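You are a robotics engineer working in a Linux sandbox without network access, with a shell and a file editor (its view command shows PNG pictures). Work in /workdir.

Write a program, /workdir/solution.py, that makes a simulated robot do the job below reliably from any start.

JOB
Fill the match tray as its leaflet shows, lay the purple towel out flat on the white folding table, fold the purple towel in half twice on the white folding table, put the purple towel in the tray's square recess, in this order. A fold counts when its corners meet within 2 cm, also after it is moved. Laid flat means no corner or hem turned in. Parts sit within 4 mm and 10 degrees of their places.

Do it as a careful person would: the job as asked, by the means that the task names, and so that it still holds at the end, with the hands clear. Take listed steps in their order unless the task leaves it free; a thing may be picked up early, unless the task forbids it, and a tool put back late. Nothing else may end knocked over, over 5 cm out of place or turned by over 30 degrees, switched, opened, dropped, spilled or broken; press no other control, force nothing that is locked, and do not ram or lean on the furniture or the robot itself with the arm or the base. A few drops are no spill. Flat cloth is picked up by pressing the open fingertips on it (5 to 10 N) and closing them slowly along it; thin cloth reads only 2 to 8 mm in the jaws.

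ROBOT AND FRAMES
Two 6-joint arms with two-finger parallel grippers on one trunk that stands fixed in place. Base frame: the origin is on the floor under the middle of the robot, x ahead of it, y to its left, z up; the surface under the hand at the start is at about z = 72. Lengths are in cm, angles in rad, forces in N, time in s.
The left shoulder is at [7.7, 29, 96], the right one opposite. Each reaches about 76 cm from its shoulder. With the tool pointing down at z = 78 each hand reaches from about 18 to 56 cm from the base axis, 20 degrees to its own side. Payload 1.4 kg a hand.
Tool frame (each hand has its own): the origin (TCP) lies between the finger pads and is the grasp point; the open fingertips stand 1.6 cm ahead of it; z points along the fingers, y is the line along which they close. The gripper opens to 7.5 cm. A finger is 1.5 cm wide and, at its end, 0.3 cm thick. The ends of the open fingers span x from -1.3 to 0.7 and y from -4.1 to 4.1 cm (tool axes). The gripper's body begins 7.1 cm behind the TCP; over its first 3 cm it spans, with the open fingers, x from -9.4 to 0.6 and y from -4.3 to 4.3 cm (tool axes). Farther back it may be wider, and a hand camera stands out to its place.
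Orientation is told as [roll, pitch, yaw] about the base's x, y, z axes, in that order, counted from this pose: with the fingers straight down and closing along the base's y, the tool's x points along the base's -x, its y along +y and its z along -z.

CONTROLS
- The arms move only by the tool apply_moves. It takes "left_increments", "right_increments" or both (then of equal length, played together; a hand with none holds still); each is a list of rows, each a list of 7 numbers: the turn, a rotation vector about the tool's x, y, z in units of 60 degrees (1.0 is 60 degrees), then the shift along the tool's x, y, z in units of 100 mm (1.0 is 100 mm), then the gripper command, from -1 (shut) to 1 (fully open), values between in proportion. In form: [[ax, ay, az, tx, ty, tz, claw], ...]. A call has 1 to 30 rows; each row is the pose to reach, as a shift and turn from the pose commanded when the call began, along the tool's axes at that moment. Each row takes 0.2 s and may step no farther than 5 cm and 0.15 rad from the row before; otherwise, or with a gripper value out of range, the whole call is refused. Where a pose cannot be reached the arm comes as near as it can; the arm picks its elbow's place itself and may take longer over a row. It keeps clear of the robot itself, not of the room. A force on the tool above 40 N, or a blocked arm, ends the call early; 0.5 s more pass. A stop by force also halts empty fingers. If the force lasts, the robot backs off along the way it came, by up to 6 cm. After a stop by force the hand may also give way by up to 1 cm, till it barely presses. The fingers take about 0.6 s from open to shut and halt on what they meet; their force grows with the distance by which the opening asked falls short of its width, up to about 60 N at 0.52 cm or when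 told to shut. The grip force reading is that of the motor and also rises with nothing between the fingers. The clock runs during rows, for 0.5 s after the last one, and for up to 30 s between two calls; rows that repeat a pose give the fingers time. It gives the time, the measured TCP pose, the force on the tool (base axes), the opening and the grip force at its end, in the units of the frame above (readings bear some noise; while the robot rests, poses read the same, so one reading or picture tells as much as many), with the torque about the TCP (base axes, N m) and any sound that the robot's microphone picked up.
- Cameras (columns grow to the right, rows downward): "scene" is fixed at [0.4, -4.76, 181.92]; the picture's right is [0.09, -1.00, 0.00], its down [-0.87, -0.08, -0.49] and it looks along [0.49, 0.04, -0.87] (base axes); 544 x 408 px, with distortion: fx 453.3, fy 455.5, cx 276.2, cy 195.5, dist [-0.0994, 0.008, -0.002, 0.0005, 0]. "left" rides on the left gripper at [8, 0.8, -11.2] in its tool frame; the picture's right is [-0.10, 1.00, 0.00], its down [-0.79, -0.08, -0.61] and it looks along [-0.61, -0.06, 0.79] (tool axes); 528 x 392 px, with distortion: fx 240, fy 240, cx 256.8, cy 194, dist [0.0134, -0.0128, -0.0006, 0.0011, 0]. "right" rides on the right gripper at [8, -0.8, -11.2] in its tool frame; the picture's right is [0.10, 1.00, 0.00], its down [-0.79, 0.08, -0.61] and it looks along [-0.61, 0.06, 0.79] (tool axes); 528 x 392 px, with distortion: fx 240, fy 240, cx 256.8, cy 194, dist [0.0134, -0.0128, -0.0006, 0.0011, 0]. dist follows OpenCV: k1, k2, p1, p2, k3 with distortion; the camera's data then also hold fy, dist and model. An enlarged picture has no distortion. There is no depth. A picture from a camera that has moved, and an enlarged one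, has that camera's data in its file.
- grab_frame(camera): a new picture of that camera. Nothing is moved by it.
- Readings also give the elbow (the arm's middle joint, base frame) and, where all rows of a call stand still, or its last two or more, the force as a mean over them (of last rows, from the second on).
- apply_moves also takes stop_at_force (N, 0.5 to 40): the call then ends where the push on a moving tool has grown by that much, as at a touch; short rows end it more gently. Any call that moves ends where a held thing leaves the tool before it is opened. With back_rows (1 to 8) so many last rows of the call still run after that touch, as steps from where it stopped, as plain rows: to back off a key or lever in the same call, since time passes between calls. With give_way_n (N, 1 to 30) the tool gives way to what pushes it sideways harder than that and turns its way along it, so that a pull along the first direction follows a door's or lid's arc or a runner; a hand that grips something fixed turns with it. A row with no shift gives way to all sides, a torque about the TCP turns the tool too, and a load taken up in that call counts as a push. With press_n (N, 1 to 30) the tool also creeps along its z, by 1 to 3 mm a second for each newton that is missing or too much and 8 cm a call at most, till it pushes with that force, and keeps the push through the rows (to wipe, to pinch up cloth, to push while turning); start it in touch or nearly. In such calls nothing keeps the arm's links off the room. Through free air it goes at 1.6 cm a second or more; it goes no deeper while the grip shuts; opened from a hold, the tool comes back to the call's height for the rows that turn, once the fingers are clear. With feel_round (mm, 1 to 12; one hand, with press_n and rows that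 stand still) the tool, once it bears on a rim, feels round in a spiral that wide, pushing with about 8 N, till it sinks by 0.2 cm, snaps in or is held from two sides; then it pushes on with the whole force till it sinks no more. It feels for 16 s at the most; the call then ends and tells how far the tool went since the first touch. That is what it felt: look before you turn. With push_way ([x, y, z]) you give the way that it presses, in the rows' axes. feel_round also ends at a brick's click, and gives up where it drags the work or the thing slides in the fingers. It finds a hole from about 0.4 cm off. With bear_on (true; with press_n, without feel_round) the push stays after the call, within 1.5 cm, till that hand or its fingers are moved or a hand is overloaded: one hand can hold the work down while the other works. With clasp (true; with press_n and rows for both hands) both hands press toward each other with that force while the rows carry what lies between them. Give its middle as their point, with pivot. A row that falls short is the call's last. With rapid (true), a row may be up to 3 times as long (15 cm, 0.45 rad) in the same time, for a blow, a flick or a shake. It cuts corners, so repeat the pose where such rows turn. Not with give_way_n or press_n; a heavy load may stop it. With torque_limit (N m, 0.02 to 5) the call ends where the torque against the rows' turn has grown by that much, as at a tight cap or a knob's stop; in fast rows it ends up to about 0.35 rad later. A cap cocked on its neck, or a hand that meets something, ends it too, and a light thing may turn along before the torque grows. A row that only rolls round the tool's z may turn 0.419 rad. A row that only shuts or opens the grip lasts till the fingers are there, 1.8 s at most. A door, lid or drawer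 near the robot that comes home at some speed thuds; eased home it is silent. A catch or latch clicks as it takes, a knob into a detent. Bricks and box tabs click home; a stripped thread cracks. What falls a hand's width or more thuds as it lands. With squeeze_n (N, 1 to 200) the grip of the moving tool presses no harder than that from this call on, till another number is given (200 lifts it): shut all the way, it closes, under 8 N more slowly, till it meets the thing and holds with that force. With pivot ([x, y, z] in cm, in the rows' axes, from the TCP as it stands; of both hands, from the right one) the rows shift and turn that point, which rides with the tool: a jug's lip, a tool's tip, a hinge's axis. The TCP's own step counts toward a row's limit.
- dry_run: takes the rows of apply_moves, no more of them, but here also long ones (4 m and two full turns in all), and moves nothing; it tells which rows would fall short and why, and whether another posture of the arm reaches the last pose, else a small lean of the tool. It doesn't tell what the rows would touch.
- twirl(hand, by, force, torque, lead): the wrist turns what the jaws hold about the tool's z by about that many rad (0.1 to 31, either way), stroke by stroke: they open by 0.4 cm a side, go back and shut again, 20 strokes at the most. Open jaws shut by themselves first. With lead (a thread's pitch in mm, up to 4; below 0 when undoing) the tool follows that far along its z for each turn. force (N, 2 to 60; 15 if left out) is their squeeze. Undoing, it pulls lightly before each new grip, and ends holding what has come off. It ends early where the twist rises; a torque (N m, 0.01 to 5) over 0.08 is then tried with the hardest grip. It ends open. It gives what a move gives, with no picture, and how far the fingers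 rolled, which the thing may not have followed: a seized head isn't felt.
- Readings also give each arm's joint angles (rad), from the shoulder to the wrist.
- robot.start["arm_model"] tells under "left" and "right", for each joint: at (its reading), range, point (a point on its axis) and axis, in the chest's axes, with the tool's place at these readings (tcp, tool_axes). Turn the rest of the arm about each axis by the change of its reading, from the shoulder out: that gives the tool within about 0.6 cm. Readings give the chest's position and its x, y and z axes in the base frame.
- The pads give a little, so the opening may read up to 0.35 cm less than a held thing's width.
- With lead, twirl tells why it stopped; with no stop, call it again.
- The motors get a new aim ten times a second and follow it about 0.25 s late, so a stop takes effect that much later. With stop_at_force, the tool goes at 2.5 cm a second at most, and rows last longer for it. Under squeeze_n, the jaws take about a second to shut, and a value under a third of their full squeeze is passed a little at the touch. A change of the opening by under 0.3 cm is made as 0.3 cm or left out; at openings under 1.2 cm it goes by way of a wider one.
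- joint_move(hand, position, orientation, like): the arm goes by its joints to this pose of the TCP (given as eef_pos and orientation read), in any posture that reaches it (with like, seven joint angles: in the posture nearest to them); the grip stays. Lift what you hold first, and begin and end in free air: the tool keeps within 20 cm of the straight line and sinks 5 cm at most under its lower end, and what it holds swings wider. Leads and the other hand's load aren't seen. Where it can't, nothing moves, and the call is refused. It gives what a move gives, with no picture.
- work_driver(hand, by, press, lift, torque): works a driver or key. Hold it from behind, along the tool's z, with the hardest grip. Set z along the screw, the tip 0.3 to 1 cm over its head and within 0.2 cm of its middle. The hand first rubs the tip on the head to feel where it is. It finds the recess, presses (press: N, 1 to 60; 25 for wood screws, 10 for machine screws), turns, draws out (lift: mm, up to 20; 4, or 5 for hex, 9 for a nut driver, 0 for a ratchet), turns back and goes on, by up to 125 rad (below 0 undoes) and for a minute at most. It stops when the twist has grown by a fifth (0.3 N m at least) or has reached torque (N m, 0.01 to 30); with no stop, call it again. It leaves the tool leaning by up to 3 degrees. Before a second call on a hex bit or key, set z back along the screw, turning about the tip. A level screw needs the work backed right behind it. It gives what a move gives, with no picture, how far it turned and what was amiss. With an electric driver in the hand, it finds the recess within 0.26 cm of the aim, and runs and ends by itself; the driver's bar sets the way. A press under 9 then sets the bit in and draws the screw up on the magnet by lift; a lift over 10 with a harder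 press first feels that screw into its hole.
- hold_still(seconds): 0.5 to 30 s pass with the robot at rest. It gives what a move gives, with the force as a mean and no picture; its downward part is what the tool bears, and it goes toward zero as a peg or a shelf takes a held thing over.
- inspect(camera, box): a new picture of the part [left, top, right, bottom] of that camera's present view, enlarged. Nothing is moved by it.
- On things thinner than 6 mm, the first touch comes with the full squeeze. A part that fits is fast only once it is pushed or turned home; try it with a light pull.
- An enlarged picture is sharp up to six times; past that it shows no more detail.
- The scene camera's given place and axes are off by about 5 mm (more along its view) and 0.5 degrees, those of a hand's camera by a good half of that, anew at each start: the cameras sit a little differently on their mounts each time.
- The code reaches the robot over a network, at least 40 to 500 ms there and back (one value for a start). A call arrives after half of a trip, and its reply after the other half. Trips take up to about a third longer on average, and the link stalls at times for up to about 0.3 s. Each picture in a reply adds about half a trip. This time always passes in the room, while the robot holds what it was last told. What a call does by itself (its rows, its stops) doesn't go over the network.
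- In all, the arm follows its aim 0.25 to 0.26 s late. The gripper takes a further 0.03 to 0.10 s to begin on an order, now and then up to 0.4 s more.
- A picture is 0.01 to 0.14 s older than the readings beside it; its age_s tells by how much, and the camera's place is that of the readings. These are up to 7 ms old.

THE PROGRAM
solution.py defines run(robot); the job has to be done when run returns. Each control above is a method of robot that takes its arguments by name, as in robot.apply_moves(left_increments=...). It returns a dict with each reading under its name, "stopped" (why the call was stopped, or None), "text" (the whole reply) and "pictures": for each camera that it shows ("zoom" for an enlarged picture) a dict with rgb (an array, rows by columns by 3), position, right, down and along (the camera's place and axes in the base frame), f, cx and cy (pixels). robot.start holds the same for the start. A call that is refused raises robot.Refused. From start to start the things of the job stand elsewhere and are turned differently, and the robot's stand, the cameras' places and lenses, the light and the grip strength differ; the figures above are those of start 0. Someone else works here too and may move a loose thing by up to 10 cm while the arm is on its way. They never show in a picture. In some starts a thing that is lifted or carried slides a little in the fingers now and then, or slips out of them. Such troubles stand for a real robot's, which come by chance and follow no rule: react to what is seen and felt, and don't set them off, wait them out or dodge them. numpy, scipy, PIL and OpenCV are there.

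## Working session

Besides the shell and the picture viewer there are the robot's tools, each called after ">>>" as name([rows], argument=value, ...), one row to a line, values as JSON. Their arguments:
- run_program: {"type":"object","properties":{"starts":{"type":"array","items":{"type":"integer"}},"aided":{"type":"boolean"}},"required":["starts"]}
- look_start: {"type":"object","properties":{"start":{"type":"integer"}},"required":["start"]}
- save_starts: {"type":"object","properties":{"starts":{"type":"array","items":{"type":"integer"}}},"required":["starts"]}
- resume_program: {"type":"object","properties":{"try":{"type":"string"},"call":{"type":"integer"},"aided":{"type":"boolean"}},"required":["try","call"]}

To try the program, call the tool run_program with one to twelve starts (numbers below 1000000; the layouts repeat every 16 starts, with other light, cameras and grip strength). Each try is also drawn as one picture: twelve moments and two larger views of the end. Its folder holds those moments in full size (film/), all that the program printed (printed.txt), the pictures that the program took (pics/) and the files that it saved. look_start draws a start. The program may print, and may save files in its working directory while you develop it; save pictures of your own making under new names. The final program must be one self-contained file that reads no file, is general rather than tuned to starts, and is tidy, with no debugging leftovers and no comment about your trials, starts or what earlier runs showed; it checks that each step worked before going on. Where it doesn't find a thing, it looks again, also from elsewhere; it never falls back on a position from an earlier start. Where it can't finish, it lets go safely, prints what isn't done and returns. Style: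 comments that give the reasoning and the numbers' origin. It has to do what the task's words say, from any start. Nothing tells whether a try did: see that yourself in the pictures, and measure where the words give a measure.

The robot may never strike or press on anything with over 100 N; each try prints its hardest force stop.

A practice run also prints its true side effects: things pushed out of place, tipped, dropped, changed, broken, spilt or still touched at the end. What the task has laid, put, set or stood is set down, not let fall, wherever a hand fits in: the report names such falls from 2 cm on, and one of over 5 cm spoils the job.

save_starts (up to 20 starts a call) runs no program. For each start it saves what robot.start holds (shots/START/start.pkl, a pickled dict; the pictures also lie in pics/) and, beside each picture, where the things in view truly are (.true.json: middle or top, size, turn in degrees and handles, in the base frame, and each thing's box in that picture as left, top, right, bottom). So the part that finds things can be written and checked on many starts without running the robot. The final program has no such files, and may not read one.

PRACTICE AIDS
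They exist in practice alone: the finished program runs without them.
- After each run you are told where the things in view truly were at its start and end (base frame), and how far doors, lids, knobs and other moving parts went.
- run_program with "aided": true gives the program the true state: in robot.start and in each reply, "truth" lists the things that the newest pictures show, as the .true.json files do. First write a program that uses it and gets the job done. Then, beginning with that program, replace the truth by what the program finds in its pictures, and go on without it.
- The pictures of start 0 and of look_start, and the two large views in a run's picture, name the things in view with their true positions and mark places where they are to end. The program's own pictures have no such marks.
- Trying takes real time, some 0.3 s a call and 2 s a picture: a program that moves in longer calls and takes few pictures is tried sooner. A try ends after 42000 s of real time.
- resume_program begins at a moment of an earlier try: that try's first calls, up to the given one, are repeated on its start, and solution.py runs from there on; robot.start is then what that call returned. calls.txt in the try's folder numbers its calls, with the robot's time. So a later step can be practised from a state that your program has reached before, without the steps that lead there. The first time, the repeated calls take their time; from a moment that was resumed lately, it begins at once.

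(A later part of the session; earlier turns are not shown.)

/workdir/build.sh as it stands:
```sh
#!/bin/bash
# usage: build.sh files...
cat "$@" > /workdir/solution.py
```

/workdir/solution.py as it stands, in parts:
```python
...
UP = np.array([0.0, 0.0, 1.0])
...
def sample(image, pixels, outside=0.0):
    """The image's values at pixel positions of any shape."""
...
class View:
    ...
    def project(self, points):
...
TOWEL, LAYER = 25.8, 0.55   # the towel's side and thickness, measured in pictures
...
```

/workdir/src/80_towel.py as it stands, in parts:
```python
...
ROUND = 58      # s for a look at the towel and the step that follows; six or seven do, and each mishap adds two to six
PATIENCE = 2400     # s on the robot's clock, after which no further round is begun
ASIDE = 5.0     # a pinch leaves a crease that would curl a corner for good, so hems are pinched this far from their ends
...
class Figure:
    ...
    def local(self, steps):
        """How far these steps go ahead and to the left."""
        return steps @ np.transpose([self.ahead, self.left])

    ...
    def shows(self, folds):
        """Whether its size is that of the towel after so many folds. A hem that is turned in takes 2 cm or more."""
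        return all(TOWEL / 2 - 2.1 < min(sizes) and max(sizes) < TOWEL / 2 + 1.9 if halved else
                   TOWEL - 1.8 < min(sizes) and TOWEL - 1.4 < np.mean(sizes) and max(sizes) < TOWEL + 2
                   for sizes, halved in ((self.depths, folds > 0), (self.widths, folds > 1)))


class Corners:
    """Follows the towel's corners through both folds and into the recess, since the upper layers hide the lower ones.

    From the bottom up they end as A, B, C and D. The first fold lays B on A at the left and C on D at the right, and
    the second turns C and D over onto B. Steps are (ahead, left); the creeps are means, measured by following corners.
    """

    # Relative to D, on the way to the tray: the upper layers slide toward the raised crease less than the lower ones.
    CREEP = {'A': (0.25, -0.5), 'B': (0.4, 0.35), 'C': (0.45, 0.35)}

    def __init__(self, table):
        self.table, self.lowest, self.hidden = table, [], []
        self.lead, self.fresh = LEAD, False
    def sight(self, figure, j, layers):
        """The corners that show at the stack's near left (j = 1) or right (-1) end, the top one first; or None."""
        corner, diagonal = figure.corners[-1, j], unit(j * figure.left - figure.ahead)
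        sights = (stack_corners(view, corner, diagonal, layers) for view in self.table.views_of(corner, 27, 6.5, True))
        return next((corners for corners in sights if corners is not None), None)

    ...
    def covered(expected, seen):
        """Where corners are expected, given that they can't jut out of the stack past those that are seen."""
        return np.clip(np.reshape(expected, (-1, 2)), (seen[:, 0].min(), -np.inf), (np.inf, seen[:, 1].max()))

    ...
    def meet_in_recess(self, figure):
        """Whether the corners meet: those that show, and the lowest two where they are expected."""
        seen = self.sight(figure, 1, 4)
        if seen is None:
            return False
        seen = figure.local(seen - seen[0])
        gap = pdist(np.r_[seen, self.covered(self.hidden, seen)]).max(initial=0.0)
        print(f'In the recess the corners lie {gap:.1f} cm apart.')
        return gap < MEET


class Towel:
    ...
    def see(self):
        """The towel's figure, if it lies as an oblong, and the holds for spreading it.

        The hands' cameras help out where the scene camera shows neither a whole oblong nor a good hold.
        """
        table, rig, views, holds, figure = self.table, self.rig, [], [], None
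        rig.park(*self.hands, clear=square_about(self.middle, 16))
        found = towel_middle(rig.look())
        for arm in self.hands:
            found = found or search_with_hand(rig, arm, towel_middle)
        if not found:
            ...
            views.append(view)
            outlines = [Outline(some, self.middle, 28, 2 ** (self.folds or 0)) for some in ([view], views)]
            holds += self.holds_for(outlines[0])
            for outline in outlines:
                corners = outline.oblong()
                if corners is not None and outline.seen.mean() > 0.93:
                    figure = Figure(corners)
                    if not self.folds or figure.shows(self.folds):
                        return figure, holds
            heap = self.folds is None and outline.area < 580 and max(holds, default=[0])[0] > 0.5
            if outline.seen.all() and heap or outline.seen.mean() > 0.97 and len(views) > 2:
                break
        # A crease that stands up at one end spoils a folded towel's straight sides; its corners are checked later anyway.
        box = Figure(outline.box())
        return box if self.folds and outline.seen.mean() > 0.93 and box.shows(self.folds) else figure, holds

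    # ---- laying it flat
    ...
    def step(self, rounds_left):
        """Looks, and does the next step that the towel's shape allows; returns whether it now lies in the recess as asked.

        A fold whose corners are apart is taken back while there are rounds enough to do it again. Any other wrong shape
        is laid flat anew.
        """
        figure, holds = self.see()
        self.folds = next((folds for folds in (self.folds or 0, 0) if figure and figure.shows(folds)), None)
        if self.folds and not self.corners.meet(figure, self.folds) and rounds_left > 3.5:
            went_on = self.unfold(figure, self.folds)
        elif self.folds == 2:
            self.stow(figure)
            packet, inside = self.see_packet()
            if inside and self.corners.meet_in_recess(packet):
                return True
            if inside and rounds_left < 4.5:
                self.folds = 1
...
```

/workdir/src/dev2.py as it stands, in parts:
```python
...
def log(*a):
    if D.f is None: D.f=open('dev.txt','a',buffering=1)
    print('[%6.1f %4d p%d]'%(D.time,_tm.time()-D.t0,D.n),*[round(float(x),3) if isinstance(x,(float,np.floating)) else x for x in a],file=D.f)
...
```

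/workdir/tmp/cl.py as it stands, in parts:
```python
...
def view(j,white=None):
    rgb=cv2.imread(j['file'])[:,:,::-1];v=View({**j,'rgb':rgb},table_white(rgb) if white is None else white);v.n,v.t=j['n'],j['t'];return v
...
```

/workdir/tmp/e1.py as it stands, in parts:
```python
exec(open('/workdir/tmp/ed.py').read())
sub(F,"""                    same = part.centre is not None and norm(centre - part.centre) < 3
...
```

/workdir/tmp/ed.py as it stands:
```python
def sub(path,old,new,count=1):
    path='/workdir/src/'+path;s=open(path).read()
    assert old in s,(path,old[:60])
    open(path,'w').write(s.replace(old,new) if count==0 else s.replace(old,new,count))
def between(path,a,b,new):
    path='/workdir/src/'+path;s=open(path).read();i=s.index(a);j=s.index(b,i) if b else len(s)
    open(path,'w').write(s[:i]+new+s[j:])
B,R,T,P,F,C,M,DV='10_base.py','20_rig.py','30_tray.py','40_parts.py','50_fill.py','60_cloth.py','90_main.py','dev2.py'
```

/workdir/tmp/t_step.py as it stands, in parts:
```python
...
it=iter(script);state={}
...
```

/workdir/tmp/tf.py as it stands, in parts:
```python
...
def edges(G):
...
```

```bash
cd /workdir && sed -n 250,315p src/80_towel.py
```

```text
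        site, options = self.site, []
        for arms, i in itertools.product(itertools.permutations(self.hands, len(hold)), (1, -1)):
            starts = {arm: hold[arms.index(arm)] for arm in self.hands if arm in arms}
            left, right = (list(starts.values())[k].point for k in (0, -1))
            ends = {arm: site.hem(i, self.hands[arm], start.aside, len(start.sides)) for arm, start in starts.items()}
            route, extra = functools.partial(self.raising, i * site.ahead), 0.0
            if len(hold) == 2:
                # Cloth on the robot's side of the hands is laid down outward, the hands ending at the far edge.
                if i * cross(left - right, self.middle - right) <= 0:
                    continue
                # They stay as far apart as they are. One that holds a plain hem takes all of the shortfall.
                loose = [arm for arm, grasp in starts.items() if len(grasp.sides) == 1] or list(starts)
                shortfall = np.subtract(*(math.dist(*(grasp.spot for grasp in each.values())) for each in (ends, starts)))
                for arm in loose:
                    ends[arm] = ends[arm].shifted(-shortfall / len(loose) * self.hands[arm] * site.left)
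            elif self.as_found and norm(ends[arms[0]].point - left) > 10:
                # A tow back across the heap would only roll it over; and what trails should end on the site.
                goal = ends[arms[0]].point
                pull = unit(goal - left)
                route, extra = self.towing, 4 * pull @ hold[0].inward + norm(goal - 14 * pull - site.middle) / 3
            elif self.as_found:
                continue
            else:
                # A towel that has been doubled would slide along as it is: it has to hang to fall open.
                ends = {arm: end.shifted((site.middle - end.spot) @ site.left * site.left) for arm, end in ends.items()}
            plan = transfer(self.table, starts, ends, route, 40, 60 if route is self.towing else 70)
            if plan:
                options.append((plan[0] + extra, *plan[1:], starts, ends, route))
        return min(options, key=lambda option: option[0], default=None)

    @staticmethod
    def towing(starts, ends):
        """The curve that drags the heap over the table by one corner; sideways at first, to get round the ball rest."""
        return lambda t: {arm: (start + (ends[arm][0] - start) * [t ** 1.6, t, t] + min(3.0, 30 * t, 30 - 30 * t) * UP,
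                                blend(R, ends[arm][1], t)) for arm, (start, R) in starts.items()}

    @staticmethod
    def raising(way, starts, ends):
        """The curve from the pinches up to where the towel hangs, ready to be laid down along way to the ends."""
        (middle, across), (goal, onward) = (
            (np.mean(points, 0), (points[0] - points[-1]) * [1, 1, 0])
            for points in ([point for point, _ in stops.values()] for stops in (starts, ends)))
        # The laying is 31 cm long, so that it drags the towel's trailing edge straight; the shelf may cut it short.
        goal = goal - min(31.0, (goal[0] - 20.5) / max(way[0], 0.1)) * way
        turn = wrap(heading(onward) - heading(across))

        def curve(t):
            centre = at(middle + t * t * (goal - middle), middle[2] + (TABLE + HANG - middle[2]) * t * (2 - t))
            return {arm: (centre + sign * (0.5 - 0.02 * t) * rot([0, 0, t * t * turn]) @ across,
                          blend(starts[arm][1], ends[arm][1], t)) for arm, sign in zip(starts, (1, -1))}

        return curve

    def spread(self, holds):
        """One round of laying flat, by the most promising hold that the arms can take."""
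        rig = self.rig
        plan = next(filter(None, (self.plan_spread(hold) for *_, hold in sorted(holds, reverse=True))), None)
        if plan is None:
            raise Trouble('no place on the towel could be reached')
        _, first, last, starts, ends, route = plan
        before, self.tried = self.tried, self.tried + 4 * [grasp.spot for grasp in starts.values()]
        pinch(rig, starts, first)
        stops = {arm: ends[arm].held(R) for arm, R in last.items()}
        curve = route({arm: (tip_of(arm), arm.pose[1]) for arm in starts}, stops)
        follow(rig, curve, 4, 0.0, 0.08)
        self.tried = []
```

```bash
cd /workdir && cat src/60_outline.py && cat tmp/ie.py && echo ------- && cat tmp/ie2.py
```

```text
# ---------------------------------------------------------------------------------------------- seeing the towel

TOWEL, LAYER = 25.8, 0.55   # the towel's side and thickness, measured in pictures


def cross(a, b):
    return a[..., 0] * b[..., 1] - a[..., 1] * b[..., 0]


def line_through(points):
    """The best line through points in the plane: its middle, its way from first to last, and their scatter about it."""
    middle = points.mean(0)
    _, spread, axes = np.linalg.svd(points - middle, full_matrices=False)
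    return middle, axes[0] * np.sign(axes[0] @ (points[-1] - points[0])), spread[1] / math.sqrt(len(points))


def square_about(middle, half, yaw=0.0, count=2):
    """A grid of count by count points that fills a level square."""
    shares = np.linspace(-half, half, count)
    return middle + np.array([(x, y, 0) for x in shares for y in shares]) @ rot([0, 0, yaw]).T


def towel_middle(view):
    """The middle of the largest purple patch in a picture, as a list of one point or of none."""
    chart = Chart((10, -70), (85, 80), 0.5)
    mask = (chart.draw(view, purple(view), TABLE + 1.0) > 0.5).astype(np.uint8)
    blobs = cv2.findContours(mask, cv2.RETR_EXTERNAL, cv2.CHAIN_APPROX_SIMPLE)[0]
    area, middle = max(map(hull_area, blobs), key=lambda blob: blob[0], default=(0, None))
    return [at(chart.places(middle), TABLE)] if area * chart.cell ** 2 > 25 else []


def stack_corners(view, corner, diagonal, layers):
    """The corners of a stack's layers that show from above, the top one first; None if the picture doesn't show them.

    Rays fan out from inside the corner. On each, the first sharp step in brightness is the top layer's rim and the end
    of the purple is the whole stack's.
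    """
    radii, ways = np.arange(0, 9, 0.03), np.array([toward(heading(diagonal) + turn * DEG) for turn in range(-48, 49)])
    fans = [corner + level * LAYER * UP - 5.5 * diagonal + ways[:, None] * radii[:, None]
            for level in (layers + 0.5, layers / 2 - 0.4)]      # the top corner stands a little proud
    if sample(view.hidden, view.project(fans[0][20:-20, :220]), 1).any() or unit(view.c - corner)[2] < math.cos(28 * DEG):
        return None
    brightness = np.log(sample(view.rgb.mean(2), view.project(fans[0])) + 0.03)
    slope = abs(gaussian_filter(brightness, (0.7, 1.3), (0, 1))) / 0.03
    ends = [np.logical_and.accumulate(sample(purple(view), view.project(fan))[:, ::-1] < 0.5, 1)[:, ::-1] for fan in fans]
    # Wrinkles change the brightness by less than 55 percent per cm; the innermost 1.8 cm tell the grain.
    ends[0] |= (slope > max(0.55, 7 * np.median(slope[:, :60]))) & (radii > 1)
    top, outer = (fan[np.arange(len(fan)), median_filter(end.argmax(1), 3)] * [1, 1, 0] for fan, end in zip(fans, ends))
    # A ray that misses a faint step runs on too far. Unlike a corner, its end has other ends lying behind it.
    offsets = top[:, None] - top
    behind = (offsets @ diagonal < 2.5) & (abs(cross(offsets, diagonal)) < 0.55 * offsets @ diagonal - 0.1)
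    first = top[(top @ diagonal - 0.2 * behind.sum(1)).argmax()] + 0.05 * diagonal      # the step begins just inside the rim
    # A lower corner that juts out by only 1.5 mm bulges the stack's rim by 0.6 mm, three times the pictures' grain.
    chords = outer[8:] - outer[:-8]
    bulge = cross(outer[4:-4] - outer[:-8], chords) / np.linalg.norm(chords, axis=1)
    return np.r_[[first], outer[4:-4][(bulge == maximum_filter1d(bulge, 7)) & (bulge > 0.06)]]


class Outline:
    """The towel's footprint around middle: points 1 mm apart, counter-clockwise, and which of them are in plain sight."""

    def __init__(self, views, middle, half, layers=1):
        chart, self.ground, self.layers = Chart(middle - half, middle + half, 0.07), middle[2], layers
        cloth = unseen = 1.0
        # A place lies under the cloth if its foot and its top look purple in every picture that shows them.
        # That leaves out the cloth's sides, and much of what a heap hides behind itself.
        levels = self.ground + 0.05, self.ground + layers * LAYER
        for view in views:
            tint, hidden = purple(view), cv2.dilate(view.hidden, np.ones((5, 5), np.uint8)).astype(np.float32)
            blind = np.maximum(*(chart.draw(view, hidden, z, 1.0) for z in levels))
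            cloth = np.minimum(cloth, np.maximum(blind, np.minimum(*(chart.draw(view, tint, z) for z in levels))))
            unseen = np.minimum(unseen, blind)
        unseen[[0, -1]] = unseen[:, [0, -1]] = 1
        mask = ((cloth > 0.5) & (unseen < 0.5)).astype(np.uint8)
        contours = cv2.findContours(mask, cv2.RETR_EXTERNAL, cv2.CHAIN_APPROX_NONE)[0]
        contour = max(contours, key=cv2.contourArea, default=np.zeros((1, 1, 2), np.int32))
        rough = gaussian_filter1d(chart.places(contour[:, 0]), 1.0, axis=0, mode='wrap')
        way = np.r_[0, np.linalg.norm(np.diff(rough, axis=0), axis=1).cumsum()]
        self.points = np.array([np.interp(np.arange(0, way[-1] + 0.05, 0.1), way, k) for k in rough.T]).T
        self.seen = sample(cv2.dilate(unseen, np.ones((5, 5), np.uint8)), chart.pixels(self.points)) == 0
        self.area, self.middle = cv2.contourArea(contour) * chart.cell ** 2, at(self.points.mean(0), self.ground)
        tangents = np.roll(self.points, -3, 0) - np.roll(self.points, 3, 0)
        self.normals = tangents[:, ::-1] * [1, -1] / np.maximum(np.linalg.norm(tangents, axis=1, keepdims=True), 1e-6)

    def rim(self, point, outward):
        """How far beyond a point lies the edge that faces outward; None if none is seen within 2.5 cm."""
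        offsets = self.points - point[:2]
        beyond = offsets @ outward[:2]
        near = self.seen & (abs(cross(offsets, outward)) < 0.6) & (abs(beyond) < 2.5) & (self.normals @ outward[:2] > 0.7)
        return float(np.median(beyond[near])) if near.sum() > 3 else None

    def locate(self, point, sides, aside=0.0):
        """Finds a corner or a place on a hem again near where it is expected, given which ways its edges face; or None.

        With aside, the first edge is measured that far from the corner, and the second may be out of sight.
        """
        for back in 3.0, 1.4:
            steps = []
            for side, distance in zip(sides, (aside or back, back)):
                steps.append(self.rim(point - distance * (sum(sides) - side), side))
                point = point + (steps[-1] or 0.0) * side
        return None if None in steps[:1 if aside else 2] else point

    def box(self):
        """The corners of the smallest rectangle round the outline, counter-clockwise."""
        box = cv2.boxPoints(cv2.minAreaRect(self.points.astype(np.float32))).astype(float)
        return np.c_[box[::1 if cross(box[1] - box[0], box[2] - box[1]) > 0 else -1], np.full(4, self.ground)]

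    def oblong(self):
        """The corners of the straight-sided figure that the towel makes, counter-clockwise; None if it makes none.

        A corner that is turned in by 2 cm each way leaves the figure's corner 1.4 cm outside the cloth.
        """
        if self.area < 80:
            return None
        box, lines = self.box()[:, :2], []
        for a, b in zip(box, np.roll(box, -1, 0)):
            share = (self.points - a) @ (b - a) / norm(b - a) ** 2
            own = self.seen & (abs(share - 0.5) < 0.42) & (cross(self.normals, unit(b - a)) > 0.7)
            if own.sum() < 3 * norm(b - a):
                return None
            lines.append(line_through(self.points[own]))
        corners = np.array([a + u * cross(b - a, v) / cross(u, v)
                            for (a, u, _), (b, v, _) in zip(lines, lines[1:] + lines[:1])])
        missing, wavy = cdist(self.points, corners).min(0).max(), max(line[2] for line in lines)
        # In a stack each layer has its own corners, which makes the figure less neat.
        neat = missing < 0.95 + 0.2 * self.layers and wavy < 0.33 + 0.07 * self.layers
        return np.c_[corners, np.full(4, self.ground)] if neat else None

    def tips(self):
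        """Where the outline comes to a point, as {index: (likeness to one of the towel's corners, place, sides)}.

        Folds make such points too, but theirs are rounded, or are not square.
        """
        points, count, found = self.points, len(self.points), {}
        before, after = (np.roll(points, k, 0) - points for k in (9, -9))
        angle = np.arctan2(cross(after, before), (after * before).sum(1)) % (2 * math.pi)
        for i in np.flatnonzero((angle == minimum_filter1d(angle, 25, mode='wrap')) & (angle < 150 * DEG)):
            legs = [(i + sign * np.arange(3, 17)) % count for sign in (1, -1)]
            if self.seen[np.r_[i, legs[0][:8], legs[1][:8]]].all():
                (a, u, bent_a), (b, v, bent_b) = (line_through(points[leg]) for leg in legs)
                blunt = norm(a + u * cross(b - a, v) / max(cross(u, v), 0.2) - points[i])
                askew = math.asin(np.clip(u @ v, -1, 1))
                likeness = math.exp(-(askew / (18 * DEG)) ** 2 - (blunt / 0.25) ** 2 - ((bent_a + bent_b) / 0.06) ** 2)
                found[i] = likeness, at(points[i], self.ground), [toward(heading(-u - v) + k * math.pi / 4) for k in (1, -1)]
        return found

    def hem(self, start, sense):
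        """For how many points the outline runs straight from one of them, forward (sense 1) or backward (-1)."""
        run = self.points[(start + sense * np.arange(round(10 * TOWEL) + 15)) % len(self.points)] - self.points[start]
        # A hem that lies flat bows by 3 percent at most.
        return next((n - 5 for n in range(30, len(run), 5)
                     if abs(cross(run[:n], unit(run[n]))).max() > 0.3 + 0.002 * n), len(run))
exec(open('/workdir/tmp/lib.py').read())
import os
def pic(path,white=None):
    d=json.load(open(path[:-4]+'.json'));d=d.get('camera',d) if isinstance(d.get('camera'),dict) else d
    rgb=cv2.imread(path)[:,:,::-1];d=dict(d,rgb=rgb);d.setdefault('f',d.get('fx'))
    return View(d,white if white is not None else table_white(rgb))
def figure_in(v):
    m=towel_middle(v)
    if not m: return None
    for folds in 1,2,0:
        o=Outline([v],m[0],28,2**folds)
        if o.area<80 or o.seen.mean()<0.93: return None
        f=Figure(o.box())
        if f.shows(folds) and (folds or o.oblong() is not None): return folds,f,o.oblong() is not None
def patch(v,f,folds,inset=-1.0,cell=0.07):
    a,b=np.mean(f.depths)/2-inset,np.mean(f.widths)/2-inset
    P=f.middle+2**folds*LAYER*UP+np.arange(-a,a,cell)[:,None,None]*f.ahead+np.arange(-b,b,cell)[None,:,None]*f.left
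    return sample(v.rgb,v.project(P)),sample(v.hidden,v.project(P),1)
if __name__=='__main__':
    out=[]
    if sys.argv[1]=='a':
      for d in sorted(glob.glob('/workdir/runs/050_*')):
        ps=sorted(glob.glob(d+'/pics/*.png'),key=lambda p:int(os.path.basename(p).split('_')[0]))
        white=table_white(cv2.imread(ps[0] if 'scene' in ps[0] else [p for p in ps if 'scene' in p][0])[:,:,::-1])
        for p,q in zip(ps,ps[1:]):
            if 'scene' in p and 'zoom' in q and int(os.path.basename(q).split('_')[0])>150:
                v=pic(q,white);r=figure_in(v)
                if r: out.append((d[-3:],os.path.basename(q)[:-9],'scene',r[0],r[2],None,*patch(v,r[1],r[0])))
    else:
      for d in sorted(glob.glob('/workdir/runs/04[67]_*')):
        run,s=int(d.split('/')[-1][:3]),int(d.split('start')[-1])
        for n in range(55,len(glob.glob(d+'/v/*.pkl'))):
            h=pickle.load(open(d+'/v/%03d.pkl'%n,'rb'))
            if h['cam']!='scene' and h['tag']!='views_of' or h['dist'].any(): continue
            v=load(run,s,n);r=figure_in(v)
            if r: out.append((s,n,h['cam'],r[0],r[2],v.truth.get('purple towel',{}).get('corners'),*patch(v,r[1],r[0])))
    pickle.dump(out,open('/workdir/tmp/ie_%s.pkl'%sys.argv[1],'wb'));print(len(out))
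-------
exec(open('/workdir/tmp/lib.py').read())
import os
D=sum((pickle.load(open('/workdir/tmp/ie_%s.pkl'%k,'rb')) for k in 'ab' if os.path.exists('/workdir/tmp/ie_%s.pkl'%k)),[])
def metric(rgb,inset=3.0,thr=1.0):
    b=np.log(rgb.mean(2)+0.03);g=np.hypot(*(gaussian_filter(b,1.6,o) for o in((0,1),(1,0))))/0.07
    k=int((inset+1)/0.07);g=g[k:-k,k:-k]
    return (g>thr).sum()*0.07**2,np.percentile(g,99),np.median(g)
if __name__=='__main__':
  R=[]
  for d in D:
    if d[3]==0: continue
    R.append((metric(d[6])[1],d))
  R.sort(key=lambda r:-r[0]);print(len(R),np.percentile([r[0] for r in R],[10,50,75,90,95]))
  ims=[]
  for m,d in R[:24]:
    c=d[5];gap=None
    if c is not None:
        c=np.array(c)[:,:2];p=np.sort(pdist(c));gap=p[1] if d[3]==1 else p[-1]
    print(d[:5],'p99 %.2f'%m,'area>.7 %.2f >1 %.2f'%(metric(d[6],3,.7)[0],metric(d[6])[0]),'med %.2f'%metric(d[6])[2],'true',gap and round(gap,1))
    im=np.clip(d[6][:,:,::-1]*330,0,255).astype('u1');can=np.zeros((230,400,3),'u1');h,w=min(230,im.shape[0]),min(400,im.shape[1]);can[:h,:w]=im[:h,:w]
    cv2.putText(can,'%s %s %.2f'%(d[0],d[1],m),(4,18),0,.6,(0,255,255),2);ims.append(cv2.resize(can,(300,172)))
  cv2.imwrite('/workdir/tmp/a.png',np.vstack([np.hstack(ims[i:i+4]) for i in range(0,24,4)]))
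```

```bash
cd /workdir && cat src/10_base.py && cat src/90_main.py
```

```text
"""Fill the match tray, lay the towel flat, fold it twice and put it in the tray's recess.

Lengths are in cm and angles in rad, in the base frame. The program first calibrates both arms and all three
cameras on the empty tray. After that it finds every thing afresh before it touches it, and looks at the result
of every step.
"""
import copy
import functools
import heapq
import itertools
import math

import cv2
import numpy as np
from scipy.ndimage import gaussian_filter, gaussian_filter1d, maximum_filter1d, median_filter, minimum_filter1d
from scipy.optimize import least_squares
from scipy.spatial.distance import cdist, pdist
from scipy.spatial.transform import Rotation

TABLE = 72.0                        # height of the table top, as the task gives it
UP = np.array([0.0, 0.0, 1.0])
DOWN = np.diag([-1.0, 1.0, -1.0])   # the tool's axes with the fingers straight down
SIDES = ('left', 'right')
DEG = math.pi / 180


class Trouble(Exception):
    """A step did not work out; the text says which."""


# ---------------------------------------------------------------------------------------------------- geometry

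def norm(v):
    return float(np.linalg.norm(v))


def unit(v):
    return np.asarray(v, float) / max(norm(v), 1e-9)


def wrap(angle, period=2 * math.pi):
    return (angle + period / 2) % period - period / 2


def rot(vector):
    return cv2.Rodrigues(np.array(vector, float))[0]


def rotvec(matrix):
    return Rotation.from_matrix(matrix).as_rotvec()


def at(point, z):
    """The point moved to the height z."""
    return np.array([point[0], point[1], z], float)


def heading(v):
    return math.atan2(v[1], v[0])


def toward(angle):
    return np.array([math.cos(angle), math.sin(angle), 0.0])


def attitude(yaw, tilt=0.0):
    """Tool axes with the jaws level, the fingers leaning by tilt from straight down toward the heading yaw."""
    return rot([0, 0, yaw]) @ rot([0, -tilt, 0]) @ DOWN


def hand_yaw(R):
    return heading(R[:, 1]) - math.pi / 2


# -------------------------------------------------------------------------------------------------- kinematics
# The lengths and ranges are those of robot.start["arm_model"], put into closed form: turret, shoulder, elbow,
# wrist pitch, wrist swing and roll. The TCP lies HAND_OFFSET beside the roll axis.

SHOULDER = {'left': np.array([6.0, 30.0, 96.0]), 'right': np.array([6.0, -30.0, 96.0])}
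TURRET, UPPER, FORE, FORE_BEND, WRIST, HAND, HAND_OFFSET = 2.0, 26.4, 25.23, 0.2403, 7.4, 16.63, 4.4
LIMITS = np.array([[-2.5, 2.5], [-1.535, 2.059], [0.035, 3.054], [-1.535, 1.535], [-1.535, 1.535], [-2.059, 2.059]])


def solve(side, p, R):
    """The joint angles for a tool pose, and how far the arm is stretched (1 is straight)."""
    x, z = R[:, 0], R[:, 2]
    w = p - HAND_OFFSET * x - HAND * z - SHOULDER[side]
    turret = math.atan2(w[1], w[0])
    c, s = math.cos(turret), math.sin(turret)
    pitch = math.atan2(z[0] * c + z[1] * s, z[2]) % (2 * math.pi)
    swing = math.asin(max(-1.0, min(1.0, z[1] * c - z[0] * s)))
    r = w[0] * c + w[1] * s - TURRET - WRIST * math.sin(pitch)
    h = w[2] - WRIST * math.cos(pitch)
    d = math.hypot(r, h)
    bend = math.acos(max(-1.0, min(1.0, (d * d - UPPER ** 2 - FORE ** 2) / (2 * UPPER * FORE))))
    shoulder = math.atan2(r, h) - math.atan2(FORE * math.sin(bend), UPPER + FORE * math.cos(bend))
    elbow = bend + FORE_BEND
    axis = np.array([c * math.cos(pitch), s * math.cos(pitch), -math.sin(pitch)])
    roll = math.atan2(-(axis @ R[:, 1]), axis @ x)
    return np.array([turret, shoulder, elbow, wrap(pitch - shoulder - elbow), swing, roll]), d / (UPPER + FORE)


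def skeleton(side, q):
    """Shoulder, elbow, wrist, the root of the hand and the TCP as points, and the tool's axes."""
    out = toward(q[0])
    points = [SHOULDER[side] + TURRET * out]
    for length, angle in (UPPER, q[1]), (FORE, q[1] + q[2] - FORE_BEND), (WRIST, q[1] + q[2] + q[3]):
        points.append(points[-1] + length * (out * math.sin(angle) + UP * math.cos(angle)))
    R = rot([0, 0, q[0]]) @ rot([0, q[1] + q[2] + q[3], 0]) @ rot([-q[4], 0, 0]) @ rot([0, 0, q[5]])
    return np.array(points + [points[-1] + HAND * R[:, 2] + HAND_OFFSET * R[:, 0]]), R


def forward(side, q):
    points, R = skeleton(side, q)
    return points[-1], R


def ease(t):
    return 0.3 * t + 0.7 * t * t * (3 - 2 * t)


def glide(start, end, step=3.0, rows=1):
    """Rows (place, axes, opening) along the straight line between two such poses, eased at both ends.

    step is the mean travel in a row of 0.2 s; the ease makes the fastest row 1.35 times as long.
    """
    turn = rotvec(start[1].T @ end[1])
    n = max(rows, math.ceil(norm(end[0] - start[0]) / step), math.ceil(norm(turn) / min(0.095, step / 15)))
    return [(start[0] + t * (end[0] - start[0]), start[1] @ rot(t * turn), start[2] + t * (end[2] - start[2]))
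            for t in ease(np.arange(1, n + 1) / n)]


# ---------------------------------------------------------------------------------------------------- pictures

def table_white(rgb):
    """The colour of the white table in a picture, which is the largest bright grey thing in it."""
    pixels = rgb.reshape(-1, 3).astype(np.float32)
    low, high = pixels.min(1), pixels.max(1)
    return np.median(pixels[(low >= np.percentile(low, 80)) & (high - low < 0.3 * high)], 0)


def sample(image, pixels, outside=0.0):
    """The image's values at pixel positions of any shape."""
    flat = np.asarray(pixels, np.float32).reshape(-1, 2)
    count = len(flat)
    grid = np.resize(flat, (count // 1000 + 1, 1000, 2))    # remap takes no more than 32767 columns
    values = cv2.remap(image, grid[..., 0], grid[..., 1], cv2.INTER_LINEAR, borderValue=(outside,) * 3)
    return values.reshape((-1,) + image.shape[2:])[:count].reshape(np.shape(pixels)[:-1] + image.shape[2:])


def ramp(values, low, high):
    return np.clip((values - low) / (high - low), 0, 1)


class View:
    """A picture, scaled so that the table is white (1, 1, 1), with the place c and the axes R of its camera."""

    def __init__(self, picture, white):
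        self.rgb = picture['rgb'].astype(np.float32) / white
        self.size = np.array(self.rgb.shape[1::-1])
        self.c = np.array(picture['position'], float)
        u, _, v = np.linalg.svd(np.array([picture['right'], picture['down'], picture['along']], float).T)
        self.R = u @ v
        self.f = float(picture['f'])
        self.K = np.array([[self.f, 0, picture['cx']], [0, picture.get('fy', self.f), picture['cy']], [0, 0, 1.0]])
        self.dist = np.array(picture.get('dist', np.zeros(5)), float)
        self.smooth = cv2.GaussianBlur(self.rgb, (0, 0), 0.7)
        self.hsv = cv2.cvtColor(self.smooth, cv2.COLOR_RGB2HSV)
        self.hidden = np.zeros(self.rgb.shape[:2], np.uint8)    # where the robot itself is in the way

    def moved(self, change):
        """The same picture, its camera turned by change[:3] and shifted by change[3:]."""
        other = copy.copy(self)
        other.R, other.c = rot(change[:3]) @ self.R, self.c + change[3:6]
        return other

    def project(self, points):
        q = (np.asarray(points, float) - self.c) @ self.R
        depth = np.maximum(q[..., 2], 0.5)
        x, y = q[..., 0] / depth, q[..., 1] / depth
        if self.dist.any():
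            k1, k2, p1, p2, k3 = self.dist
            r2 = np.minimum(x * x + y * y, 2.2)     # outside the picture the lens polynomial folds back
            g = 1 + r2 * (k1 + r2 * (k2 + r2 * k3))
            x, y = x * g + 2 * p1 * x * y + p2 * (r2 + 2 * x * x), y * g + p1 * (r2 + 2 * y * y) + 2 * p2 * x * y
        return np.stack([self.K[0, 0] * x + self.K[0, 2], self.K[1, 1] * y + self.K[1, 2]], -1)

    def rays(self, pixels):
        pixels = np.asarray(pixels, float)
        flat = cv2.undistortPoints(pixels.reshape(-1, 1, 2).copy(), self.K, self.dist)[:, 0]
        rays = np.c_[flat, np.ones(len(flat))] @ self.R.T
        return (rays / np.linalg.norm(rays, axis=1, keepdims=True)).reshape(pixels.shape[:-1] + (3,))

    def on_plane(self, pixels, z):
        rays = self.rays(pixels)
        return self.c + rays * ((z - self.c[2]) / np.minimum(rays[..., 2], -1e-3))[..., None]

    def shows(self, pixels, margin=3):
        return ((pixels >= margin) & (pixels <= self.size - 1 - margin)).all(-1)

    def scale(self, point):
        """Pixels per cm at a point."""
        return self.f / max((np.asarray(point) - self.c) @ self.R[:, 2], 1.0)

    def tint(self, hue, spread, saturation, value=0.15):
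        """0 to 1 for each pixel: its hue is within spread of hue (degrees), and it is that vivid and bright."""
        h, s, v = cv2.split(self.hsv)
        return (ramp(abs(wrap(h - hue, 360)), spread + 2, spread - 2) * ramp(s, saturation - 0.06, saturation + 0.06)
                * ramp(v, value - 0.04, value + 0.04)).astype(np.float32)


class Chart:
    """A square grid on a level plane, to look at pictures from straight above. Rows go along x, columns along y."""

    def __init__(self, low, high, cell):
        self.low, self.cell = np.array(low[:2], float), cell
        axes = [np.arange(low[i], high[i], cell) for i in (0, 1)]
        self.xy = np.stack(np.meshgrid(*axes, indexing='ij'), -1)

    def draw(self, view, image, z, outside=0.0):
        return sample(image, view.project(np.dstack([self.xy, np.full(self.xy.shape[:2], z)])), outside)

    def pixels(self, points):
        return ((np.asarray(points)[..., :2] - self.low) / self.cell)[..., ::-1]

    def places(self, pixels):
        return np.asarray(pixels, float)[..., ::-1] * self.cell + self.low


# ------------------------------------------------------------------------------------------------------ the job

STEPS = ('fill the tray', 'lay the towel flat', 'fold it in half', 'fold it in half again', 'put it in the recess')


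def review(table):
    """Looks into the tray once more. A part that no picture shows in its seat counts as not seated again."""
    unseen = table.parts
    views = itertools.chain(*(table.views_of(table.tray.point(u, 0), 30, 16) for u in (10, 15)))
    while unseen and (view := next(views, None)):
        unseen = [part for part in unseen if not check_seated(table, view, part)]
    for part in unseen:
        part.centre, part.likeness = None, 0.0
    return not unseen


def run(robot):
    rig, towel, undone = Rig(robot), None, STEPS
    try:
        table = Table(rig, calibrate(rig))
        fill_tray(table)
        undone, towel = STEPS[1:], Towel(table)
        towel.work()
        undone, towel = STEPS[:1], None
        if not review(table):
            fill_tray(table)
        print('The job is done.')
    except (Trouble, robot.Refused) as trouble:
        if towel and towel.folds is not None:
            undone = undone[towel.folds + 1:]
        print(f'Stopped, because {trouble}. Not done: {", ".join(undone)}.')
    rig.park(*rig.arms.values())
```

```bash
cd /workdir && time python3 tmp/ie2.py
```

```text
175 [0.17 0.22 0.27 0.37 0.45]
('200', '425', 'scene', 1, False) p99 2.39 area>.7 11.26 >1 6.87 med 0.10 true None
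(160, 135, 'scene', 2, True) p99 0.82 area>.7 0.67 >1 0.58 med 0.08 true 17.7
('202', '729', 'scene', 2, False) p99 0.61 area>.7 0.36 >1 0.12 med 0.07 true None
('193', '727', 'scene', 2, True) p99 0.59 area>.7 0.13 >1 0.00 med 0.15 true None
(180, 99, 'right', 2, True) p99 0.51 area>.7 0.00 >1 0.00 med 0.16 true 17.9
(150, 94, 'scene', 1, True) p99 0.49 area>.7 0.84 >1 0.38 med 0.10 true 12.5
(179, 91, 'scene', 1, False) p99 0.49 area>.7 0.29 >1 0.09 med 0.08 true 12.6
('193', '1106', 'scene', 2, True) p99 0.47 area>.7 0.00 >1 0.00 med 0.10 true None
('193', '696', 'scene', 2, True) p99 0.46 area>.7 0.00 >1 0.00 med 0.14 true None
('193', '642', 'scene', 2, True) p99 0.45 area>.7 0.00 >1 0.00 med 0.09 true None
(154, 83, 'scene', 2, True) p99 0.44 area>.7 0.00 >1 0.00 med 0.09 true 17.8
(190, 164, 'right', 2, True) p99 0.42 area>.7 0.00 >1 0.00 med 0.14 true 17.8
(179, 140, 'scene', 2, True) p99 0.41 area>.7 0.43 >1 0.35 med 0.10 true 17.9
(189, 200, 'right', 2, True) p99 0.41 area>.7 0.00 >1 0.00 med 0.12 true 18.0
(181, 99, 'right', 2, True) p99 0.41 area>.7 0.00 >1 0.00 med 0.14 true 17.9
(179, 135, 'scene', 2, True) p99 0.41 area>.7 0.19 >1 0.16 med 0.09 true 17.9
(183, 175, 'right', 2, True) p99 0.39 area>.7 0.00 >1 0.00 med 0.11 true 17.9
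(179, 150, 'right', 2, True) p99 0.37 area>.7 0.00 >1 0.00 med 0.13 true 18.0
(157, 91, 'right', 2, True) p99 0.37 area>.7 0.00 >1 0.00 med 0.12 true 17.5
(150, 112, 'right', 2, True) p99 0.37 area>.7 0.00 >1 0.00 med 0.12 true 17.7
(189, 126, 'right', 2, True) p99 0.36 area>.7 0.00 >1 0.00 med 0.12 true 18.0
(149, 101, 'right', 2, True) p99 0.36 area>.7 0.00 >1 0.00 med 0.12 true 17.8
(187, 143, 'right', 2, True) p99 0.35 area>.7 0.00 >1 0.00 med 0.13 true 18.1
(191, 130, 'right', 2, True) p99 0.34 area>.7 0.00 >1 0.00 med 0.12 true 18.0
real	0m1.430s
user	0m1.235s
sys	0m0.345s
```

View /workdir/tmp/a.png

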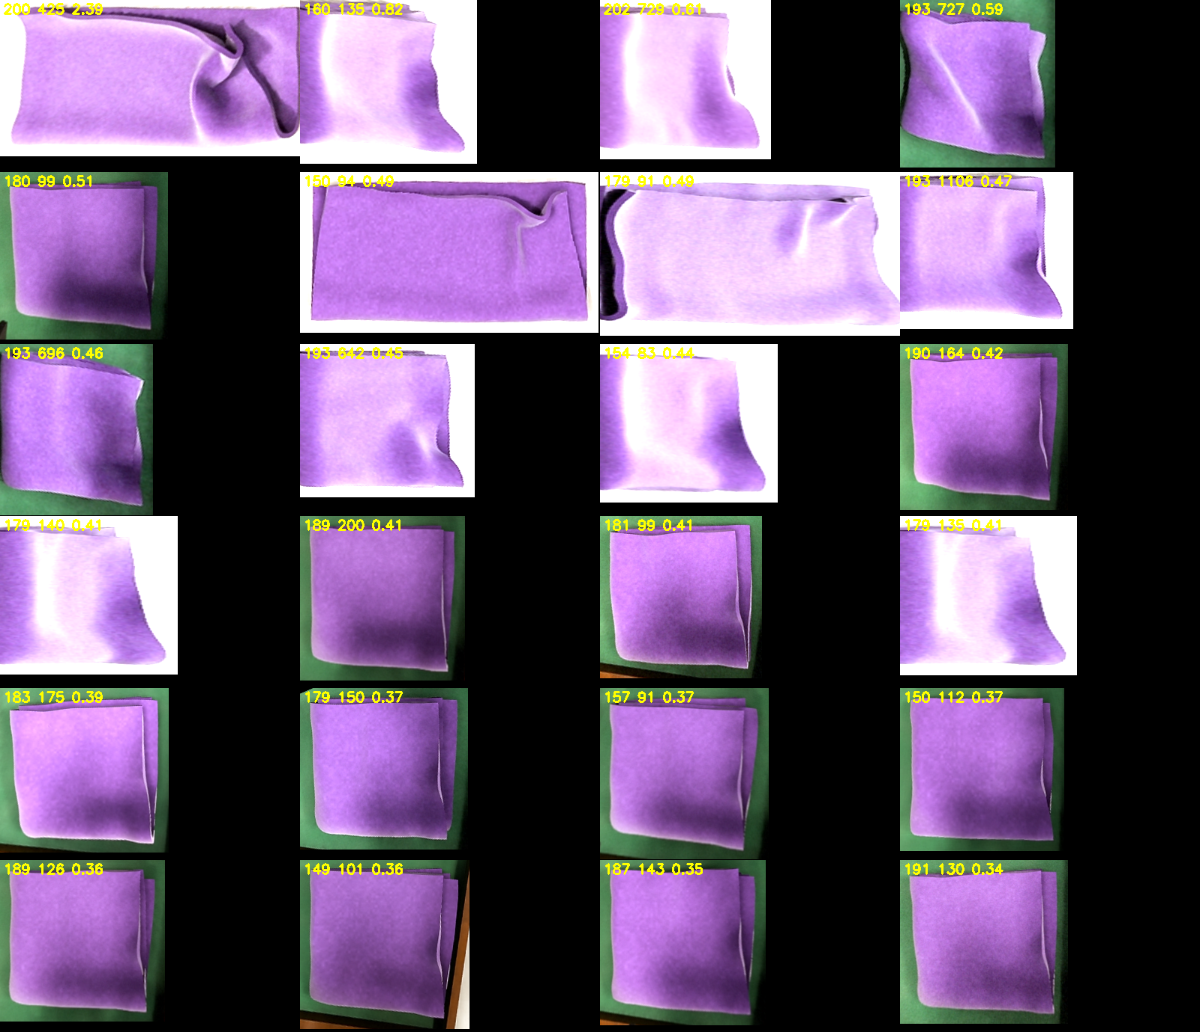

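```bash
cd /workdir && cp -r src src_050 && cat > tmp/e51.py <<'EOF'
exec(open('/workdir/tmp/ed.py').read())
W='80_towel.py'
sub(W,'''                   for sizes, halved in ((self.depths, folds > 0), (self.widths, folds > 1)))
''','''                   for sizes, halved in ((self.depths, folds > 0), (self.widths, folds > 1)))

    def crumpled(self, view, folds):
        """Whether the picture shows a crumple in its top layer, which may hide a corner that is far from its place.

        The outer 3 cm hold the layers' own edges. Inside them, smooth cloth has less than 1 cm2 where the brightness
        changes by 70 percent per cm; a corner that is pushed back into the face makes about 10 cm2.
        """
        cell = 0.07
        a, b = (np.arange(3 - size / 2, size / 2 - 3, cell) for size in np.mean([self.depths, self.widths], 1))
        pixels = view.project(self.middle + 2 ** folds * LAYER * UP + a[:, None, None] * self.ahead + b[:, None] * self.left)
        slope = gaussian_gradient_magnitude(np.log(sample(view.rgb.mean(2), pixels) + 0.03), 1.6) / cell
        plain = cv2.dilate(sample(view.hidden, pixels, 1), np.ones((25, 25), np.uint8)) == 0
        return (plain & (slope > 0.7)).sum() * cell ** 2 > 2.5
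''')
sub(B,'from scipy.ndimage import gaussian_filter, gaussian_filter1d, maximum_filter1d, median_filter, minimum_filter1d\n',
 'from scipy.ndimage import (gaussian_filter, gaussian_filter1d, gaussian_gradient_magnitude, maximum_filter1d, median_filter,\n                           minimum_filter1d)\n')
sub(W,'''        """The towel's figure, if it lies as an oblong, and the holds for spreading it.
''','''        """The towel's figure, if it lies as an oblong, the holds for spreading it, and the pictures that show it.
''')
sub(W,'''                        return figure, holds
''','''                        return figure, holds, views
''')
sub(W,'''box.shows(self.folds) else figure, holds
''','''box.shows(self.folds) else figure, holds, views
''')
sub(W,'''        figure, holds = self.see()
        self.folds = next((folds for folds in (self.folds or 0, 0) if figure and figure.shows(folds)), None)
''','''        figure, holds, views = self.see()
        self.folds = next((folds for folds in (self.folds or 0, 0) if figure and figure.shows(folds)), None)
        if self.folds and any(figure.crumpled(view, self.folds) for view in views):
            print(f'After fold {self.folds} the top layer is crumpled.')
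            self.folds = figure = None
''')
sub(W,'''        seen = self.sight(figure, 1, 4)
        if seen is None:
            return False
        seen = figure.local(seen - seen[0])
        gap = pdist(np.r_[seen, self.covered(self.hidden, seen)]).max(initial=0.0)
''','''        seen = self.sight(figure, 1, 4)
        if seen is None or not len(self.hidden):
            return False
        seen = figure.local(seen - seen[0])
        gap = pdist(np.r_[seen, self.covered(self.hidden, seen)]).max()
''')
sub(W,'PATIENCE = 2400 ','PATIENCE = 3600 ')
EOF
python3 tmp/e51.py && ./build.sh src/[1-9]0_*.py && cat tmp/lib.py | head -40; cat tmp/t_step.py; grep -n "def covered" -A16 src/50_fill.py src/30_tray.py | head -60; awk '{ if (length($0)>125) print FILENAME": "FNR": "length($0) }' solution.py
```

```text
import glob,pickle,json,time,sys
for f in sorted(glob.glob('/workdir/src/[1-8]0_*.py')): exec(compile(open(f).read(),f,'exec'))
np.set_printoptions(precision=2,suppress=True,linewidth=190)
def truth(s): return {t['name']:t for t in json.load(open(f'/workdir/shots/{s}/pics/000_scene.true.json'))['things']}
class Fake:
    def __init__(s,start): s.start=start
def rig_of(s): return Rig(Fake(pickle.load(open(f'/workdir/shots/{s}/start.pkl','rb'))))
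def u8(v): return np.clip(v.rgb[:,:,::-1]*220,0,255).astype('u1').copy()
def sheet(ims,n,w=None,out='/workdir/tmp/a.png'):
    w=w or min(544,1632//n);h=w*3//4
    ims=[cv2.resize(i,(w,h),interpolation=cv2.INTER_AREA) for i in ims]
    while len(ims)%n: ims.append(ims[0]*0)
    cv2.imwrite(out,np.vstack([np.hstack(ims[i:i+n]) for i in range(0,len(ims),n)]))
NAMES={'white ball':'white match ball','red ball':'red match ball','yellow ball':'yellow match ball','blue chalk':'blue match chalk','green chalk':'green match chalk','timer':'sand shot timer','pick':'capped tip pick','shaper':'round tip shaper'}
def rundir(r,s): return '/workdir/runs/%03d_start%d'%(r,s)
def load(r,s,n):
    d=pickle.load(open(rundir(r,s)+'/v/%03d.pkl'%n,'rb'));v=View.__new__(View);v.__dict__=d
    v.rgb=cv2.imdecode(d['png'],1).astype('f4')/d['white'];v.hidden=cv2.imdecode(d['hid'],0)
    v.smooth=cv2.GaussianBlur(v.rgb,(0,0),.7);v.hsv=cv2.cvtColor(v.smooth,cv2.COLOR_RGB2HSV);v.n=n
    return v
def views(r,s): return (load(r,s,n) for n in range(len(glob.glob(rundir(r,s)+'/v/*.pkl'))))
def show(v,hid=False,label=None):
    im=u8(v)
    if hid: cv2.drawContours(im,cv2.findContours(v.hidden,cv2.RETR_LIST,cv2.CHAIN_APPROX_SIMPLE)[0],-1,(255,255,0),1)
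    cv2.putText(im,label or f'{v.n} {v.tag}',(4,22),0,.8,(0,255,255),2);return im
def dots(im,px,col=(0,255,0),r=1):
    for p in np.reshape(px,(-1,2)):
        if np.isfinite(p).all() and abs(p).max()<5000: cv2.circle(im,(int(round(p[0])),int(round(p[1]))),r,col,-1)
    return im
exec(open('/workdir/tmp/mock.py').read().split("if __name__")[0])
tw=setup(int(sys.argv[1]));S=tw.site;tray=tw.table.tray;M.stage='x'
c=S.corners;mid={j:(c[1,j]+c[-1,j])/2 for j in(1,-1)};H=Figure(np.array([c[-1,-1],mid[-1],mid[1],c[-1,1]]))
Q=Figure(np.array([c[-1,1],mid[1],S.middle,(c[-1,-1]+c[-1,1])/2]));Pk=Figure.upright(tray.point(RECESS_U,0,TRAY_FLOOR),6.5,tray.yaw)
far=S.shifted if 0 else None
one=[(1,0,[Grasp(S.middle+[9,5,0],[np.array([1.,0,0]),np.array([0,1.,0])],1,4.0)])];two=[(1,0,[S.hem(1,1),S.hem(1,-1)])]
# (figure, holds, corner offsets)
script=[(None,one,0),(None,one,0),(None,two,0),(S,two,0),(H,two,3.0),(S,two,0),(H,two,None),(S,two,0),(H,two,.3),(Q,two,3.0),(H,two,.3),(Q,two,'bad'),(H,two,.3),(Q,two,.3)]
it=iter(script);state={}
def see():
    tw.rig.park(*tw.hands);f,h,state['o']=next(it);tw.middle=S.middle;print('-- folds',tw.folds,'lead %.2f'%tw.corners.lead,'as_found',tw.as_found,M.info[-2:]);return f,h
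def sight(f,j,n):
    o=state['o']
    if o=='bad': o=3.0 if f is Pk else .3
    if o is None: return None
    k=f.corners[-1,j];return np.array([k,k+o*f.ahead*(1 if n==2 else -1)+(0 if n==2 else .8)*f.left]) if j==1 else np.array([k,k+o*f.ahead-1.0*f.left])
tw.see=see;tw.corners.sight=sight;tw.see_packet=lambda:(Pk,True)
tw.work();print('finished',tw.folds,M.worst)
src/50_fill.py:44:    def covered(self, view, parts, margin=0.25):
src/50_fill.py-45-        """Where the robot or one of these parts covers a picture."""
src/50_fill.py-46-        mask = view.hidden.copy()
src/50_fill.py-47-        for part in parts:
src/50_fill.py-48-            if part.centre is not None:
src/50_fill.py-49-                mask |= hull_mask(view, part.contour(view, part.centre, part.axes), margin)
src/50_fill.py-50-        return mask
src/50_fill.py-51-
src/50_fill.py-52-    def note(self, view):
src/50_fill.py-53-        """Takes in where a picture shows the parts that are not in the tray yet."""
src/50_fill.py-54-        corners = self.tray.corners()
src/50_fill.py-55-        tray = hull_mask(view, np.r_[corners, corners - 1.8 * UP], 0.7)
src/50_fill.py-56-        for part in sorted(self.parts, key=lambda part: not (part.ball and part.colour)):
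src/50_fill.py-57-            if part.seated:
src/50_fill.py-58-                continue
src/50_fill.py-59-            # A sliver of a ball has the colour of the pick or the shaper; wood and felt have those of three parts.
src/50_fill.py-60-            others = [other for other in self.parts if other is not part and (other.seated or other.ball and other.colour)]
solution.py: 499: 127
solution.py: 1106: 126
solution.py: 1676: 126
solution.py: 1930: 126
solution.py: 2205: 127
```

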